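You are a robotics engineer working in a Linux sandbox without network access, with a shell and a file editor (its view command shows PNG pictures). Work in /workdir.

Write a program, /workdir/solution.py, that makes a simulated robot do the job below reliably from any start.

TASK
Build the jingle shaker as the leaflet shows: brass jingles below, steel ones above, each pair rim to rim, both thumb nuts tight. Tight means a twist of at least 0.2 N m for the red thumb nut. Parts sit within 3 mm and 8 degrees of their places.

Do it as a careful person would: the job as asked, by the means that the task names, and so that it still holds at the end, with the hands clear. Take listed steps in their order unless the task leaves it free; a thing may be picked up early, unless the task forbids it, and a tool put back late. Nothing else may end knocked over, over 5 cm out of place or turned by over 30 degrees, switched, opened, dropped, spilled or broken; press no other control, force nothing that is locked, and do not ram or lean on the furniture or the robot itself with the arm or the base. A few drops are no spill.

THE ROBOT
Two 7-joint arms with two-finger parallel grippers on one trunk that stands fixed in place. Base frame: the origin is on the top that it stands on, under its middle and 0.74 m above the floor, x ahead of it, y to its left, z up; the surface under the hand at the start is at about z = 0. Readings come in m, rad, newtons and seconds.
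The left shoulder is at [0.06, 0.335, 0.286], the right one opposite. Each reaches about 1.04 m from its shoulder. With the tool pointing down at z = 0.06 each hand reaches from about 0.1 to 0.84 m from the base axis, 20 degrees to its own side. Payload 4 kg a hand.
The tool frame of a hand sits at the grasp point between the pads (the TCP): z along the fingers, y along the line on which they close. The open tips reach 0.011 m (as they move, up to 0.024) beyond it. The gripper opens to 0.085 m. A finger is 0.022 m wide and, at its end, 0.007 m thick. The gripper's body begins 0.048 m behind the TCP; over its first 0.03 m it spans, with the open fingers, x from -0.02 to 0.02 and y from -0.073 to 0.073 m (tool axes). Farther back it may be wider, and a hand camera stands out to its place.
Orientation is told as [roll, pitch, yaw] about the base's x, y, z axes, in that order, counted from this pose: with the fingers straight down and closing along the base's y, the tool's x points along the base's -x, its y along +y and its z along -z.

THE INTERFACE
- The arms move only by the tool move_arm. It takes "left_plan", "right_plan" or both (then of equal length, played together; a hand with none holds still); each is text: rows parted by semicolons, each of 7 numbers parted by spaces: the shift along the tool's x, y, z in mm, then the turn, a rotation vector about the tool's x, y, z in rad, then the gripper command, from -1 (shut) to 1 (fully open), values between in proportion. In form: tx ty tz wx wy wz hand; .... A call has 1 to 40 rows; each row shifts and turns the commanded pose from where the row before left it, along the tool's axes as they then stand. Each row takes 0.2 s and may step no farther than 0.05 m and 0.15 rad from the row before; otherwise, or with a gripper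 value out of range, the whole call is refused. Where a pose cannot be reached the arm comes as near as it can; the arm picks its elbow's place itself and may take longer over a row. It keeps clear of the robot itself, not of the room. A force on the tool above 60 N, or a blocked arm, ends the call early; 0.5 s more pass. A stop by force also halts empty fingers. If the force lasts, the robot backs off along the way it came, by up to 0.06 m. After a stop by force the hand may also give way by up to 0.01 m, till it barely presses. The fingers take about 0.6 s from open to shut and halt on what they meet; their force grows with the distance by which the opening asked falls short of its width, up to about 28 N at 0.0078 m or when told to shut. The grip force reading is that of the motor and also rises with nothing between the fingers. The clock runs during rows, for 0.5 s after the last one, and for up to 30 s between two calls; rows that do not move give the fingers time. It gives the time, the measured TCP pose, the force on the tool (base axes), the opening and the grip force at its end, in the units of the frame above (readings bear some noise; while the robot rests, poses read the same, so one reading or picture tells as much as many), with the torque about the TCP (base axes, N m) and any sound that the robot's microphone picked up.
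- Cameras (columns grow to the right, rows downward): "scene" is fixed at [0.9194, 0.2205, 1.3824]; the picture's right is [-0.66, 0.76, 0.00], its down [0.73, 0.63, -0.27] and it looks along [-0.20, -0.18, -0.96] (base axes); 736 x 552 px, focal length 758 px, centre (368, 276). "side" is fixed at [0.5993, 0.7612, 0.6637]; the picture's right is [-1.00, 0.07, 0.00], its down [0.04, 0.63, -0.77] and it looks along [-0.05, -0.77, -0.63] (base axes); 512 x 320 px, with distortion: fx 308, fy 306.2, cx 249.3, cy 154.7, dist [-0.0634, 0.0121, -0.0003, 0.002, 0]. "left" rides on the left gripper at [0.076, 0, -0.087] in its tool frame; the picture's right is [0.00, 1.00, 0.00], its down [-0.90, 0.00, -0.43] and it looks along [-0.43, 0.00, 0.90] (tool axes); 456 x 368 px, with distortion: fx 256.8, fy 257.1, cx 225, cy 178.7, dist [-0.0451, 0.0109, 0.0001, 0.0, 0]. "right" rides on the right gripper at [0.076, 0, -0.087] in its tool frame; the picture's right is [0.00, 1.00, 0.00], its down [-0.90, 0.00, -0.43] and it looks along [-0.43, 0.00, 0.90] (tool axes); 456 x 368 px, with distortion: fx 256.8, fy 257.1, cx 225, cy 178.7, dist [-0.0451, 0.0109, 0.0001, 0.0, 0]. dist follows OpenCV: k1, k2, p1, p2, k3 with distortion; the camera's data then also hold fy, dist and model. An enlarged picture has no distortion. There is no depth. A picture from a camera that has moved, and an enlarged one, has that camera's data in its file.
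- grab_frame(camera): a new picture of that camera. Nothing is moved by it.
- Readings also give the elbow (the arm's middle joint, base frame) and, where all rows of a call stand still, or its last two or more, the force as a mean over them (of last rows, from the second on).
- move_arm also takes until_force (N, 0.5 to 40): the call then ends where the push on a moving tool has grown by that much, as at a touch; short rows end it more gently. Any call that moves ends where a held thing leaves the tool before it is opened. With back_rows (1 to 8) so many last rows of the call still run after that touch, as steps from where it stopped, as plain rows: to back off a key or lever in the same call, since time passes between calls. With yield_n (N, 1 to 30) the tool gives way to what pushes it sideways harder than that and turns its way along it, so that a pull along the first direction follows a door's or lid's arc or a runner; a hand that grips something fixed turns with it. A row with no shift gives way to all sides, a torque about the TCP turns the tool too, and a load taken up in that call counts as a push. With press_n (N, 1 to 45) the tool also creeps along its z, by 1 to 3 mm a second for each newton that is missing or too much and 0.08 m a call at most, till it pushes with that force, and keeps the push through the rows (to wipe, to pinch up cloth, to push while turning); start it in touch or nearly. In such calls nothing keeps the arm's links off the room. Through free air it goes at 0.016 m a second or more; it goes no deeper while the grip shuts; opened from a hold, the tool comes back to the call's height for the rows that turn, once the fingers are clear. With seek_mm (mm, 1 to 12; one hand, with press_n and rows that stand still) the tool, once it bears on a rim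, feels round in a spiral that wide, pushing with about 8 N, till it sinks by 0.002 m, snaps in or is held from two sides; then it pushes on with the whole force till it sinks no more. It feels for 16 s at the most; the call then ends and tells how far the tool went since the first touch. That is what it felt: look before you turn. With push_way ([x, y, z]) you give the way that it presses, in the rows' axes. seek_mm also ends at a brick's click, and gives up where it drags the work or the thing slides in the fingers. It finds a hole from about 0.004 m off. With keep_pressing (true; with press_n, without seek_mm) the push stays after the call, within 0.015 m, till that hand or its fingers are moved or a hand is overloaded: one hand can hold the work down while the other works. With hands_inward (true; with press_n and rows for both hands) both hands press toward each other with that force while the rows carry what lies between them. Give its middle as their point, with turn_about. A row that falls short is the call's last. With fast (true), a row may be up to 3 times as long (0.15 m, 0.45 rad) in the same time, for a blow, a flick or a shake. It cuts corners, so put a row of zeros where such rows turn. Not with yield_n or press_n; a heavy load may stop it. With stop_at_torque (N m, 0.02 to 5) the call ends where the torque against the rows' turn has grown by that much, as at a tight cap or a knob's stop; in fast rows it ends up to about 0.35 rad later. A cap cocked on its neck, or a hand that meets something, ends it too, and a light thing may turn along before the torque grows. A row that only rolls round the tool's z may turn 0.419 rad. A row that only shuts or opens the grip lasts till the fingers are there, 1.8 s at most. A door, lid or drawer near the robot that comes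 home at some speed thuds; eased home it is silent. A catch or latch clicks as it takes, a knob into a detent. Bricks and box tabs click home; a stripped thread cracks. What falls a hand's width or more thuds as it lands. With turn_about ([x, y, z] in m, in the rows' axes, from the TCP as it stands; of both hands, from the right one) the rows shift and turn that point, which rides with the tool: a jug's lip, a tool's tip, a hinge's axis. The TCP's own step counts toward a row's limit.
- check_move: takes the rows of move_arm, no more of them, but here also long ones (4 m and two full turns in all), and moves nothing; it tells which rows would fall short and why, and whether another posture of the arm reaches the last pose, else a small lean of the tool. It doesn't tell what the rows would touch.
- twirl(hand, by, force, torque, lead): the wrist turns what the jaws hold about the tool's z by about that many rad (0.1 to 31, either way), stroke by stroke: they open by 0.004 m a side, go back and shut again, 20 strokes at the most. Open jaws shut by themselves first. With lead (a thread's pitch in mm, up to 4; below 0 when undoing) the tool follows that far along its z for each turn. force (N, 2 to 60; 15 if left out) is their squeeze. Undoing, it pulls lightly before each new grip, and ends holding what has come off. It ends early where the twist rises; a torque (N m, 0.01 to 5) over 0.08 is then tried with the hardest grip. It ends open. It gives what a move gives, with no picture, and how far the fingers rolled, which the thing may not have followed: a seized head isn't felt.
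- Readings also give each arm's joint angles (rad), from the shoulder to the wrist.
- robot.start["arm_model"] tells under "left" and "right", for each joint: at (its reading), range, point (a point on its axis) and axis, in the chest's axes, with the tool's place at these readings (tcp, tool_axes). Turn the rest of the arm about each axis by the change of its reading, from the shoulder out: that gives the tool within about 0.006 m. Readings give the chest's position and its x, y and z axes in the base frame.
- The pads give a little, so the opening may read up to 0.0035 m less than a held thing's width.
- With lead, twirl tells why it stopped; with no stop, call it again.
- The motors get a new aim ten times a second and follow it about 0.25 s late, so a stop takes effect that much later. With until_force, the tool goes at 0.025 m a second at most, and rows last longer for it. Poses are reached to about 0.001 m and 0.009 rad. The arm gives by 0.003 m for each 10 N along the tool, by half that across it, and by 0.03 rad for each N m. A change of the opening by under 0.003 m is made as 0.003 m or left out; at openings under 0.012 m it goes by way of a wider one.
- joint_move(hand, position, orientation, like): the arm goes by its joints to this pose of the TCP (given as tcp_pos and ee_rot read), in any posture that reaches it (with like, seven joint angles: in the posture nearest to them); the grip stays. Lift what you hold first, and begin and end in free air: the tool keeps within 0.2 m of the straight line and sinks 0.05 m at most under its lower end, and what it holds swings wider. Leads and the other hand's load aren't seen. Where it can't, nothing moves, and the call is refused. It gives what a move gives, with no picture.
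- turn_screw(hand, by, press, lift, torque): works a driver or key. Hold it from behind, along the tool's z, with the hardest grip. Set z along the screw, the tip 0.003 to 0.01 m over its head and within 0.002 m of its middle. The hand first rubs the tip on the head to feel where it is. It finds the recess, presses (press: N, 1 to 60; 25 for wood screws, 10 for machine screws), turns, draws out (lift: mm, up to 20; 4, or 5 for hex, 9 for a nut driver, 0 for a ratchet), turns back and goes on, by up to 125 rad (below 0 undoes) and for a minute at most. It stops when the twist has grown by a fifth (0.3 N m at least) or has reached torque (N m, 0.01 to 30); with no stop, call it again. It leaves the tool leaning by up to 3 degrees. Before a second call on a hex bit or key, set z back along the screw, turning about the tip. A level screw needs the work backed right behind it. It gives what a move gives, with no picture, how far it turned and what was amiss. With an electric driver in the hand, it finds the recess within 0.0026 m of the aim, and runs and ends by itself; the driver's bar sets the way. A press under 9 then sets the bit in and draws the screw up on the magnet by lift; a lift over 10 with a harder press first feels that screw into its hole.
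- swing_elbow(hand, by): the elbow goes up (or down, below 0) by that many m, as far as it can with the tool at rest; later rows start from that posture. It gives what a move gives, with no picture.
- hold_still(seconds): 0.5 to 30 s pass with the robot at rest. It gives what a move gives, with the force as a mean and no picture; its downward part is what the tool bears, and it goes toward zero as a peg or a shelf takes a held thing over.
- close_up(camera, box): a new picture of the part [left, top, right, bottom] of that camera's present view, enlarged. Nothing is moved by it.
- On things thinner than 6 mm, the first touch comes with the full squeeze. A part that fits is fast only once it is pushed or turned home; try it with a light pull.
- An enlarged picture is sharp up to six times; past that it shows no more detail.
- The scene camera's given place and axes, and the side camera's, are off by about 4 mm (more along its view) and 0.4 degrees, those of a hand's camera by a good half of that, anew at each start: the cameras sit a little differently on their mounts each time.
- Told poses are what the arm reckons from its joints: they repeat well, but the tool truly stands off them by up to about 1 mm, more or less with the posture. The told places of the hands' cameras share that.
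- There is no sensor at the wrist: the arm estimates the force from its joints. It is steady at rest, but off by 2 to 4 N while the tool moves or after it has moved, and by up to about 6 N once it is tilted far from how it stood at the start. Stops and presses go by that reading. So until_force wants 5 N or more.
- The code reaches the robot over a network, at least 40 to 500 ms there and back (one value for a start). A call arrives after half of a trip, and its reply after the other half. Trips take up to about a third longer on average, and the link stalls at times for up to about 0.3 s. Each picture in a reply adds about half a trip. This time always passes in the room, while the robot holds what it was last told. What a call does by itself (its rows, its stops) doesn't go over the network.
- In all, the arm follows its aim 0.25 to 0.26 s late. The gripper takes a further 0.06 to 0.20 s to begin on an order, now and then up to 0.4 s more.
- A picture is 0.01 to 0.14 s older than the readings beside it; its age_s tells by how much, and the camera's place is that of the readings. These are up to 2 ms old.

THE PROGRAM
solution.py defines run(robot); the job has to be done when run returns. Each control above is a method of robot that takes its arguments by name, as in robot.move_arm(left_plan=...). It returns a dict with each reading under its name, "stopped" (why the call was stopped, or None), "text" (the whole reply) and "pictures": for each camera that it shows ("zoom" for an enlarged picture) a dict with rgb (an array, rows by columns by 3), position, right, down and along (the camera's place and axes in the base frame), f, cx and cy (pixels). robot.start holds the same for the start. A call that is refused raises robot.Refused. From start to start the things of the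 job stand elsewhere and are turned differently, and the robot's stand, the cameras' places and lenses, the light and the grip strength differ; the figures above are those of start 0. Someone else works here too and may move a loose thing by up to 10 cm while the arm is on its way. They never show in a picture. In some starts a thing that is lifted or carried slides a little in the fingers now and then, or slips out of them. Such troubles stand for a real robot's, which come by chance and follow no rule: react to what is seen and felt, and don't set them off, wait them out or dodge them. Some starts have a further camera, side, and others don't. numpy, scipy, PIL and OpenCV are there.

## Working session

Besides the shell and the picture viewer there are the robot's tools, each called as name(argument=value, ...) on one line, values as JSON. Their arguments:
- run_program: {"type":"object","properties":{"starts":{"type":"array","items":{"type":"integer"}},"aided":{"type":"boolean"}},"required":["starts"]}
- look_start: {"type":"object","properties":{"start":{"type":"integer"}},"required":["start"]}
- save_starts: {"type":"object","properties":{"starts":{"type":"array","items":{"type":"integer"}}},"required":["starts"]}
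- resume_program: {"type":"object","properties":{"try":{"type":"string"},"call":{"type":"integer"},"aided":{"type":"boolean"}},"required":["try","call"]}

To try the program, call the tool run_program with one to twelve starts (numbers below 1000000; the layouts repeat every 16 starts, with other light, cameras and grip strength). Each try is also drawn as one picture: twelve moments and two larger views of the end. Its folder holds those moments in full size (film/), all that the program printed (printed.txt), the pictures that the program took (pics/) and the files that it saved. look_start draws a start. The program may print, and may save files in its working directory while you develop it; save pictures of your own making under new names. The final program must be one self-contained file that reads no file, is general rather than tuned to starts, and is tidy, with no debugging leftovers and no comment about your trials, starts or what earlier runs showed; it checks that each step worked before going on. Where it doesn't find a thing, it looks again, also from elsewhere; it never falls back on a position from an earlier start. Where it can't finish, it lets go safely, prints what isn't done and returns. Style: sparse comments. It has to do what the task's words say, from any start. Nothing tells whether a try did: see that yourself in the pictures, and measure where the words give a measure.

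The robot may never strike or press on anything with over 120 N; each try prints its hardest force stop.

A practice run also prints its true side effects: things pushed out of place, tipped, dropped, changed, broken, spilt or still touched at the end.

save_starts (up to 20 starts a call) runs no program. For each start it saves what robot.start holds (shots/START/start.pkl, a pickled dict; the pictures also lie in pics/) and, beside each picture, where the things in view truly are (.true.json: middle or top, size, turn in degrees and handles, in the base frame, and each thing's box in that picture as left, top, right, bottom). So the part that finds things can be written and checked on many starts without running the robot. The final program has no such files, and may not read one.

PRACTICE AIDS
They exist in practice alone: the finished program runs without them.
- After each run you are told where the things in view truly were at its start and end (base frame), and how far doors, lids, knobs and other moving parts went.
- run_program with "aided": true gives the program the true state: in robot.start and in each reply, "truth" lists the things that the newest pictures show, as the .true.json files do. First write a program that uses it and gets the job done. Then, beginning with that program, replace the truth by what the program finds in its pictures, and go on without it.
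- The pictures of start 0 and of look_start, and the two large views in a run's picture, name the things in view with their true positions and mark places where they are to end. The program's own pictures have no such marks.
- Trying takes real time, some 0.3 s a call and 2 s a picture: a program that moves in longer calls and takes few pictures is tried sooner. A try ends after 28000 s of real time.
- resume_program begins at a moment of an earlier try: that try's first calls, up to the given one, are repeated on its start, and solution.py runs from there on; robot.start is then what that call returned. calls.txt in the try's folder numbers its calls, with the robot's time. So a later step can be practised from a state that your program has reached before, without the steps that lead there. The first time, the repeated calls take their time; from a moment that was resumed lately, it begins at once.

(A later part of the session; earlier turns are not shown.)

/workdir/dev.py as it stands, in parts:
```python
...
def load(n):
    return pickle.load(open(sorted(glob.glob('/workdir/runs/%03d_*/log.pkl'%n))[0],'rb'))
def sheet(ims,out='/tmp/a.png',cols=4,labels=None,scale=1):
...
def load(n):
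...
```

View /tmp/a.png

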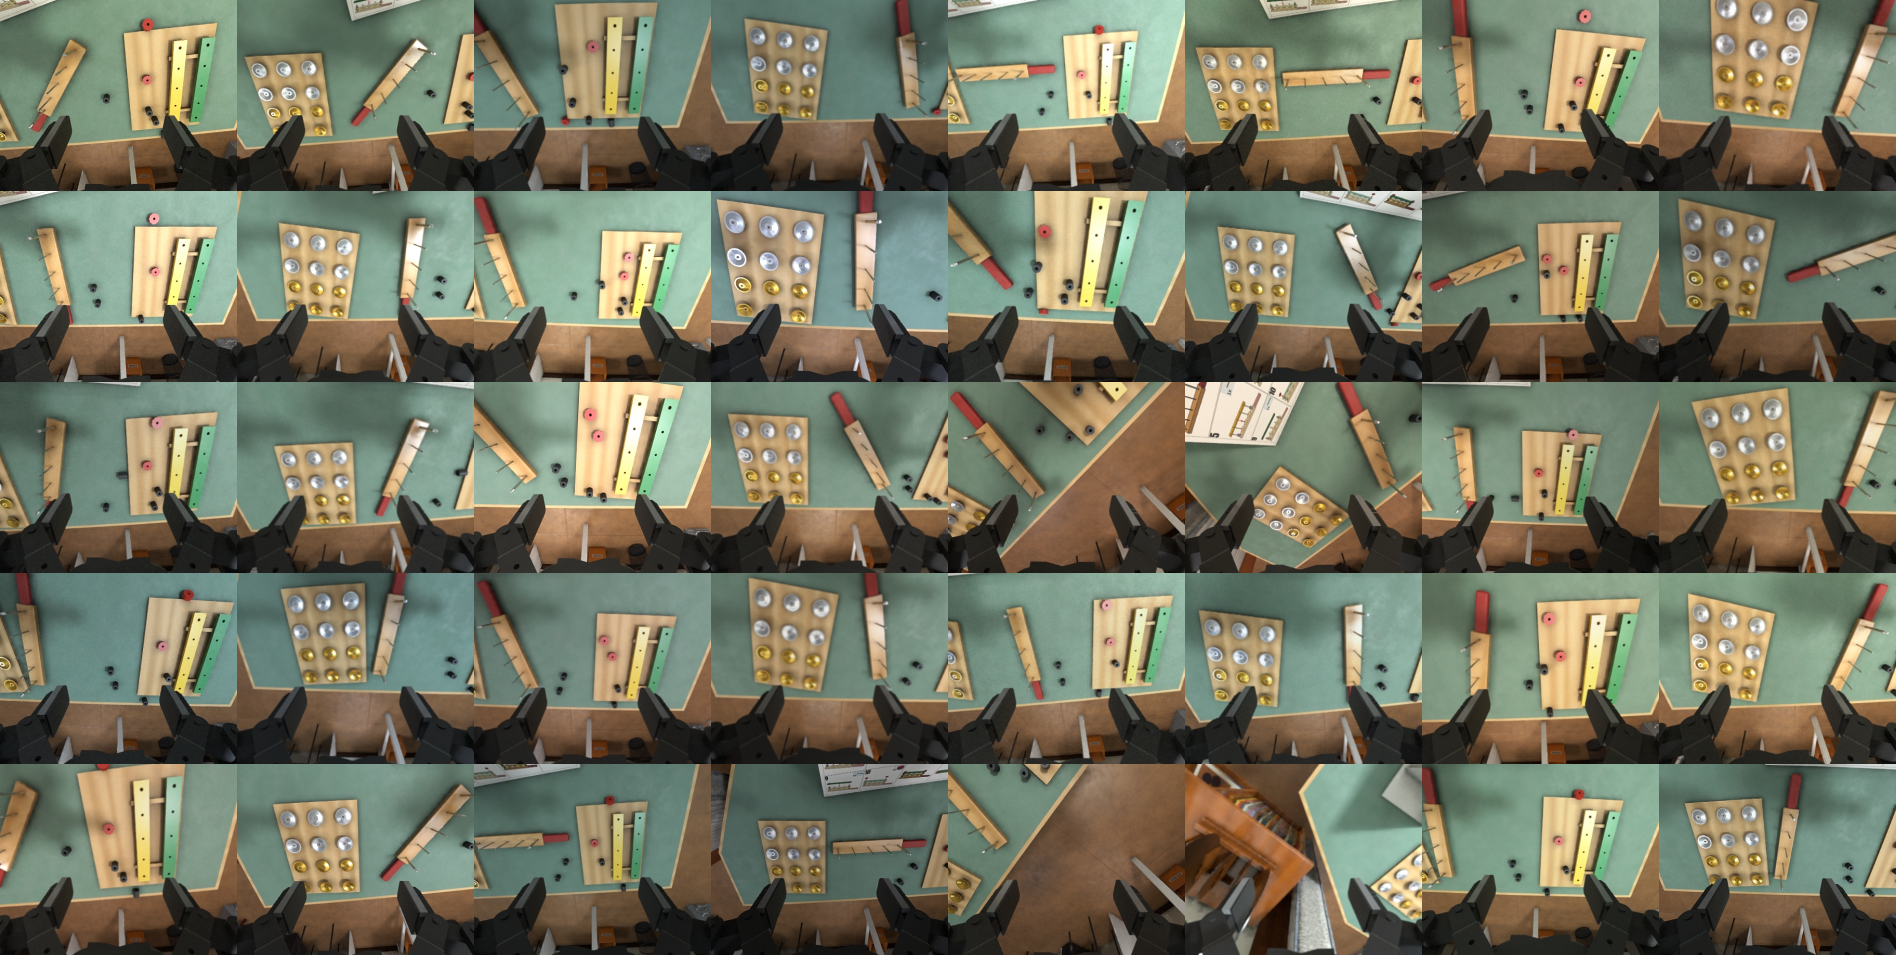

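```bash
cd /workdir && cat > c2.py <<'EOF'
from dev import *; from vis import *; import json,sys
def balance(rgb):
    l=np.log(cv2.GaussianBlur(rgb.astype(np.float32),(0,0),1)+4); a=l[...,1]-l[...,0]; b=l[...,1]-l[...,2]
    m=(a>0.08)&(a<0.33)&(b>-0.1)&(b<0.3)&(l[...,1]>4)
    return np.exp([np.median(a[m])-0.2,0,np.median(b[m])-0.125])*140/np.exp(np.median(l[...,1][m]))
def classes(rgb,gain,blur=0.6):
    h,s,v=cv2.split(cv2.cvtColor((cv2.GaussianBlur(rgb.astype(np.float32),(0,0),blur)*gain).astype(np.float32),cv2.COLOR_RGB2HSV))
    C={}
    C['red']=((h<15)|(h>335))&(s>0.22)&(v>40)
    C['wood']=(h>=15)&(h<43)&(s>0.17)
    C['yellow']=(h>=43)&(h<70)&(s>0.22)
    C['green']=(h>100)&(h<170)&(s>0.3)&(v>60)
    C['table']=(h>100)&(h<190)&(s>0.1)&~C['green']
    C['dark']=((v<105)&(s<0.17))|(v<50)&(s<0.4)
    C['grey']=~np.any(list(C.values()),0)
    return C
COL=dict(red=(255,0,0),wood=(170,120,60),yellow=(255,255,0),green=(0,255,0),table=(40,90,70),dark=(0,0,255),grey=(220,220,220))
if __name__=='__main__':
    ims=[]
    for s in eval(sys.argv[2]):
        d=pickle.load(open('shots/%d/start.pkl'%s,'rb'))
        rgb=d['pictures'][sys.argv[1]]['rgb']; C=classes(rgb,balance(rgb)); o=np.zeros_like(rgb)
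        for k,m in C.items(): o[m]=COL[k]
        ims.append(o)
    sheet(ims,cols=3 if sys.argv[1]=='scene' else 4,scale=0.9 if sys.argv[1]=='scene' else 1)
EOF
python3 c2.py scene "[0,1,4,10,12,26]"; cp /tmp/a.png /tmp/b.png; python3 c2.py left "[0,2,4,5,6,9,14,15]"
```

```text
(no output)
```

View /tmp/b.png

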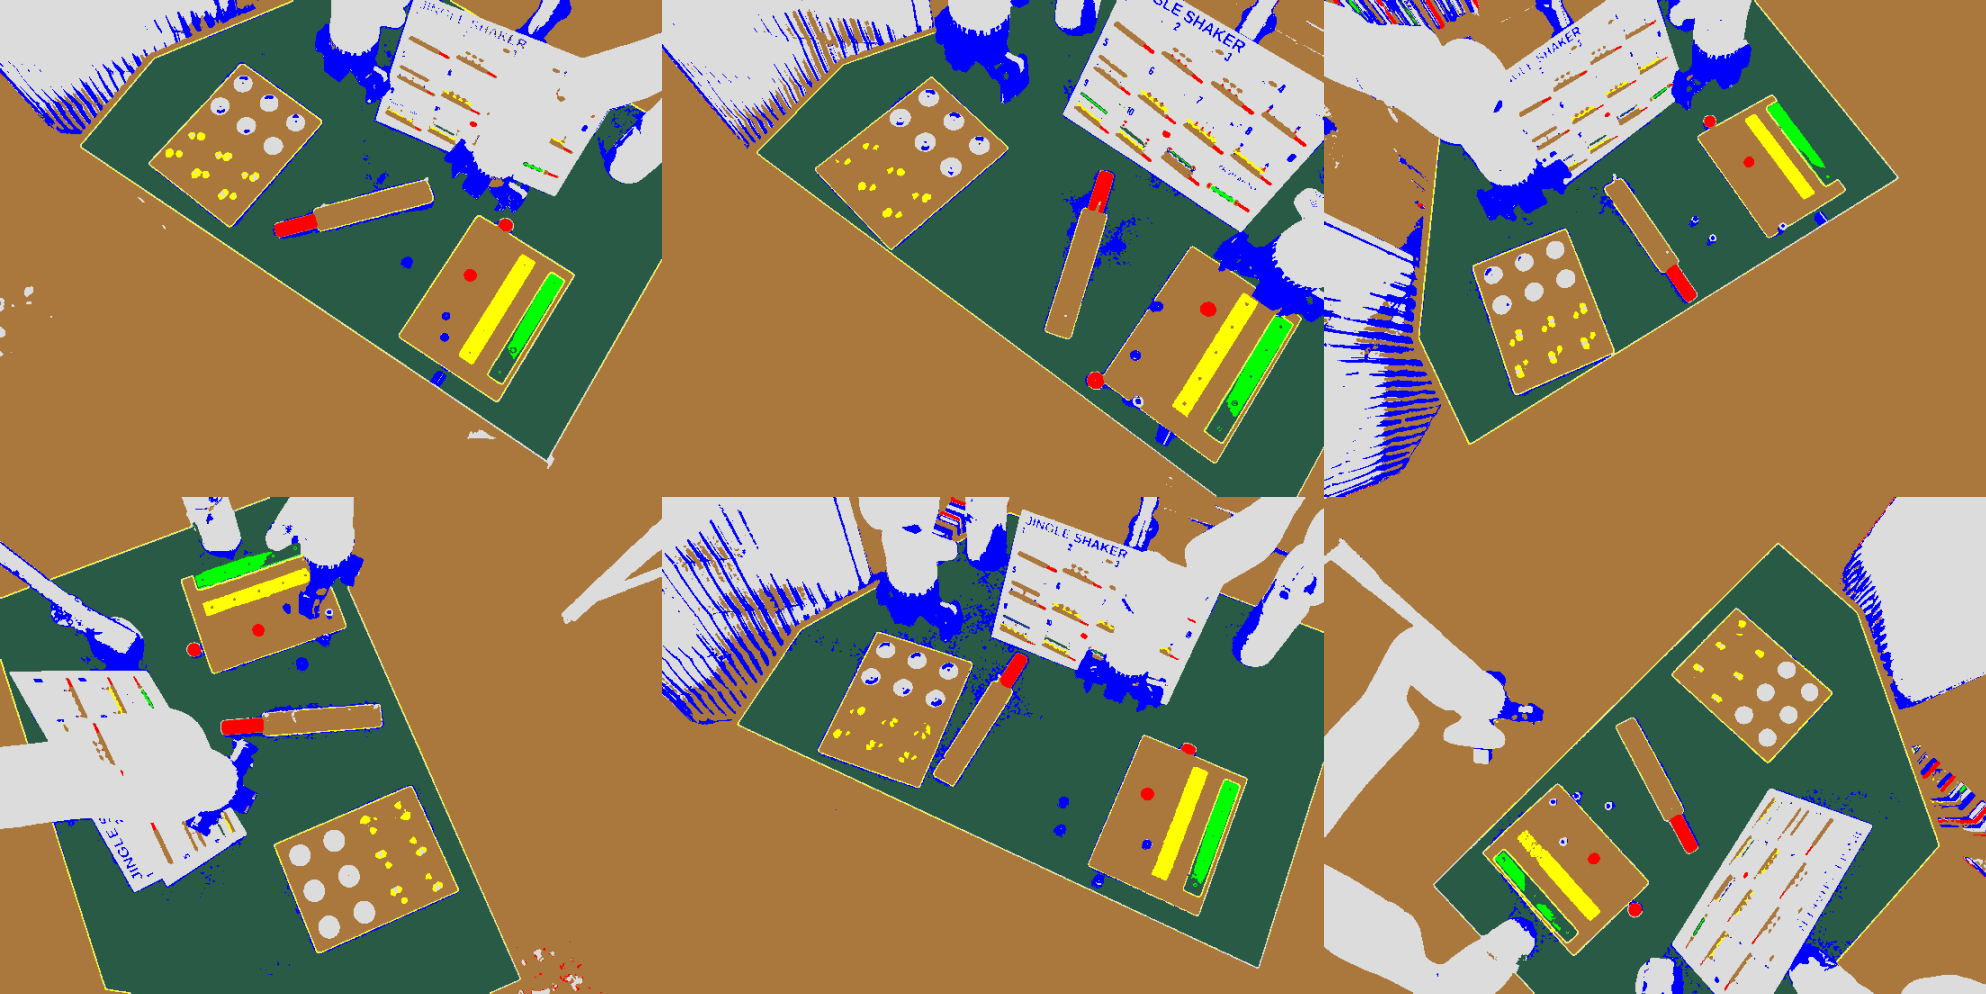

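View /tmp/a.png

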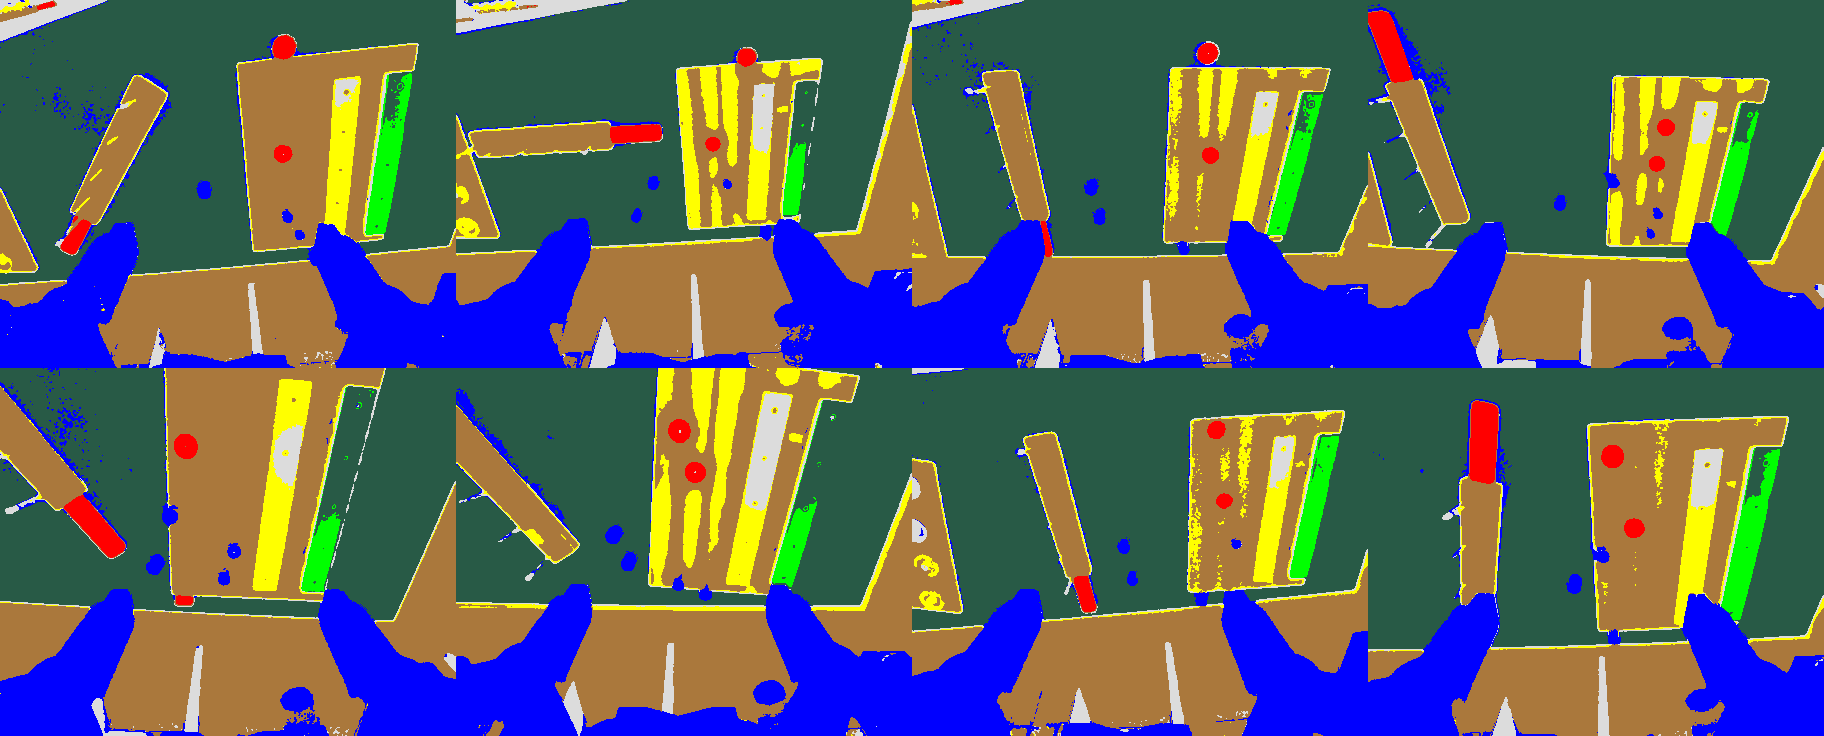

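```bash
cd /workdir && ls && cat build.py && cat src/a_base.py src/d_arm.py src/z_log.py
```

```text
build.py
c1.py
c2.py
dev.py
lib0.py
mont.py
pics
runs
shots
solution.py
src
start0
t1.py
t2.py
t3.py
t4.py
vis.py
import sys,glob,re
args=sys.argv[1:]
final='--final' in args
extra=[a for a in args if not a.startswith('--')]
files=sorted(glob.glob('/workdir/src/[a-y]_*.py'))
text='\n\n\n'.join(open(f).read().strip('\n') for f in files)+'\n'
if final:
    text=''.join(l for l in text.splitlines(True) if not l.rstrip().endswith('# dev'))
else:
    text+='\n\n'+open('/workdir/src/z_log.py').read()
    for e in extra: text+='\n\n'+open(e).read()
open('/workdir/solution.py','w').write(text)
compile(text,'solution.py','exec')
print(len(text.splitlines()),'lines')
"""Builds the jingle shaker: finds each part by camera, threads it on its post and tightens the nuts."""

from dataclasses import dataclass

import cv2
import numpy as np
from scipy import ndimage
from scipy.spatial.transform import Rotation

EYE3 = np.eye(3)
X, Y, UP = EYE3
FLAT = np.array([1.0, 1.0, 0.0])
DOWN = np.diag([-1.0, 1.0, -1.0])


class Setback(Exception):
    """A step did not work and may be tried again."""


def unit(v):
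    v = np.asarray(v, float)
    return v / (np.linalg.norm(v, axis=-1, keepdims=True) + 1e-12)


def size(v):
    return float(np.linalg.norm(v))


def turn(v):
    return Rotation.from_rotvec(v).as_matrix()


def rotvec(R):
    return Rotation.from_matrix(R).as_rotvec()


def swing(a, b):
    """The shortest rotation vector that takes direction a to b."""
    axis = np.cross(a, b)
    return unit(axis) * np.arctan2(size(axis), a @ b)


def heading(a):
    return np.array([np.cos(a), np.sin(a), 0.0])


def bearing(v):
    return float(np.arctan2(v[1], v[0]))


def wrap(a):
    return (a + np.pi) % (2 * np.pi) - np.pi


def tool(yaw, pitch=0.0):
    """A hand's axes; a positive pitch raises its camera."""
    return turn(UP * yaw) @ turn(Y * pitch) @ DOWN


def yaw_and_lean(R):
    lean = swing(-UP, R[:, 2])
    return bearing(-turn(-lean) @ R[:, 0]), lean


def tip_reach(width):
    """How far the fingertips stand beyond the TCP."""
    return float(np.sqrt(0.0572 ** 2 - (width / 2 - 0.0053) ** 2) - 0.033)
class Arm:
    WRIST = 0.3095

    def __init__(self, robot, name):
        self.robot, self.name = robot, name
        self.side = 1.0 if name == "left" else -1.0
        self.shoulder = np.array([0.06, 0.335 * self.side, 0.286])
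        self.mount = np.zeros(6)
        self.read(robot.start)
        self.opening = self.width
        self.rebase()

    def read(self, reply):
        self.p = np.array(reply[self.name + "_tcp_pos"], float)
        self.R = Rotation.from_euler("xyz", reply[self.name + "_ee_rot"]).as_matrix() @ DOWN
        self.force = np.array(reply[self.name + "_contact_force"], float)
        self.torque = np.array(reply[self.name + "_wrist_torque"], float)
        self.joints = np.array(reply[self.name + "_joint angles"], float)
        self.elbow = np.array(reply[self.name + "_elbow"], float)
        self.width = float(reply[self.name + "_width"])
        self.squeeze = float(reply[self.name + "_grip_force"])
        self.stopped = reply.get("stopped")

    def rebase(self):
        """The robot's commanded pose is never told, so it is tracked here from the last known one."""
        self.aim_p, self.aim_R, self.samples = self.p.copy(), self.R.copy(), 1

    def roll(self, p, R):
        """The hand's yaw away from the middle of the last joint's range."""
        return wrap(yaw_and_lean(R)[0] - bearing(p - self.WRIST * R[:, 2] - self.shoulder) - np.pi)

    def path(self, start, end, step, angle=0.14):
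        """Poses from start to end, rolling the way that keeps the last joint off its ends."""
        (p0, R0), (p1, R1) = start, end
        (yaw0, lean0), (yaw1, lean1) = yaw_and_lean(R0), yaw_and_lean(R1)
        roll0, joint = self.roll(p0, R0), -self.side * self.joints[6]
        if size(p0 - self.aim_p) < 1e-9 and abs(roll0) > 2.0:
            roll0 = joint + wrap(roll0 - joint)
        sweep = wrap(yaw1 - yaw0)
        if size(p1 - p0) > 0.02 or abs(sweep) > 0.3:
            sweep += 2 * np.pi * round((self.roll(p1, R1) - roll0 - sweep) / (2 * np.pi))
        n = int(max(1, np.ceil(size(p1 - p0) / step), np.ceil((abs(sweep) + size(lean1 - lean0)) / angle)))
        return [(p0 + t * (p1 - p0), turn(lean0 + t * (lean1 - lean0)) @ tool(yaw0 + t * sweep))
                for t in np.arange(1, n + 1) / n]

    def rows(self, poses):
        p0, R0, out = self.aim_p, self.aim_R, []
        grip = np.clip(self.opening / 0.0425 - 1, -1, 1)
        for p, R in poses:
            out.append("%.3f %.3f %.3f %.6f %.6f %.6f %.4f" % (*(1000 * R0.T @ (p - p0)), *rotvec(R0.T @ R), grip))
            p0, R0 = p, R
        return {self.name + "_plan": ";".join(out)}

    def can_reach(self, *stops):
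        poses = [(self.aim_p, self.aim_R)]
        for stop in stops:
            poses += self.path(poses[-1], stop, 0.15, 0.6)
        try:
            return "every row is in reach" in self.robot.check_move(**self.rows(poses[1:]))["text"]
        except self.robot.Refused:
            return False

    def play(self, poses, touch=False, **options):
        """Runs the poses as rows; without `touch`, anything that stops the arm is a setback."""
        for k in range(0, len(poses), 40):
            reply = self.robot.move_arm(**self.rows(poses[k:k + 40]), **options)
            self.read(reply)
            self.aim_p, self.aim_R = poses[k:k + 40][-1]
            miss, twist = self.p - self.aim_p, rotvec(self.R @ self.aim_R.T)
            astray = size(miss) > (0.015 if touch else 0.006) or size(twist) > 0.05
            LOG.move(self, reply, miss, twist)  # dev
            if self.stopped or astray or "commanded pose" in reply["text"]:
                self.rebase()
                if touch and self.stopped:
                    return
                raise Setback(self.stopped or "the %s arm did not get where it was sent" % self.name)
            if not touch:
                self.samples += 1
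                self.aim_p = self.aim_p + max(0.25, 1 / self.samples) * miss
                self.aim_R = turn(max(0.15, 1 / self.samples) * twist) @ self.aim_R

    def go(self, p, R=None, step=0.04, rest=0, **options):
        end = np.array(p, float), self.aim_R if R is None else R
        self.play(self.path((self.aim_p, self.aim_R), end, step) + [end] * rest, **options)

    def settle(self, p, R, step=0.02, within=0.0004, angle=0.02):
        for _ in range(5):
            self.go(p, R, step, rest=1)
            if size((self.p - p) * [1, 1, 0.4]) < within and size(rotvec(self.R @ R.T)) < angle:
                return

    def jaws(self, opening):
        self.opening = opening
        self.play([(self.aim_p, self.aim_R)] * 3, touch=True)
import pickle, time as _time
np.set_printoptions(suppress=True, linewidth=220, precision=4)
class _Log:
    def __init__(s): s.n=0; s.f=None; s.calls=0; s.t=0
    def move(s,a,reply,miss,twist):
        s.t=reply['t']
        extra={k:v for k,v in reply.items() if not(k.startswith(('left','right','chest','stopped','stops so')) or k in('t','text','truth','pictures'))}
        print('   ',a.name[0],reply['t'],a.p,'e',np.round(miss*1000,1),np.round(twist*1000).astype(int),'F',a.force,'Tz',a.torque[2],'w',a.width,a.squeeze,'q',np.round(a.joints,1),'ey %.2f'%a.elbow[1],(a.stopped or '')[:90],extra or '')
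    def say(s,*a): print(*[np.round(x,4) if isinstance(x,(float,np.floating,np.ndarray)) else x for x in a])
    def pic(s,**d):
        if s.f is None: s.f=open('log.pkl','wb')
        pickle.dump(d,s.f); s.f.flush(); print('  pic',s.n,d.get('tag','')); s.n+=1
LOG=_Log()
```

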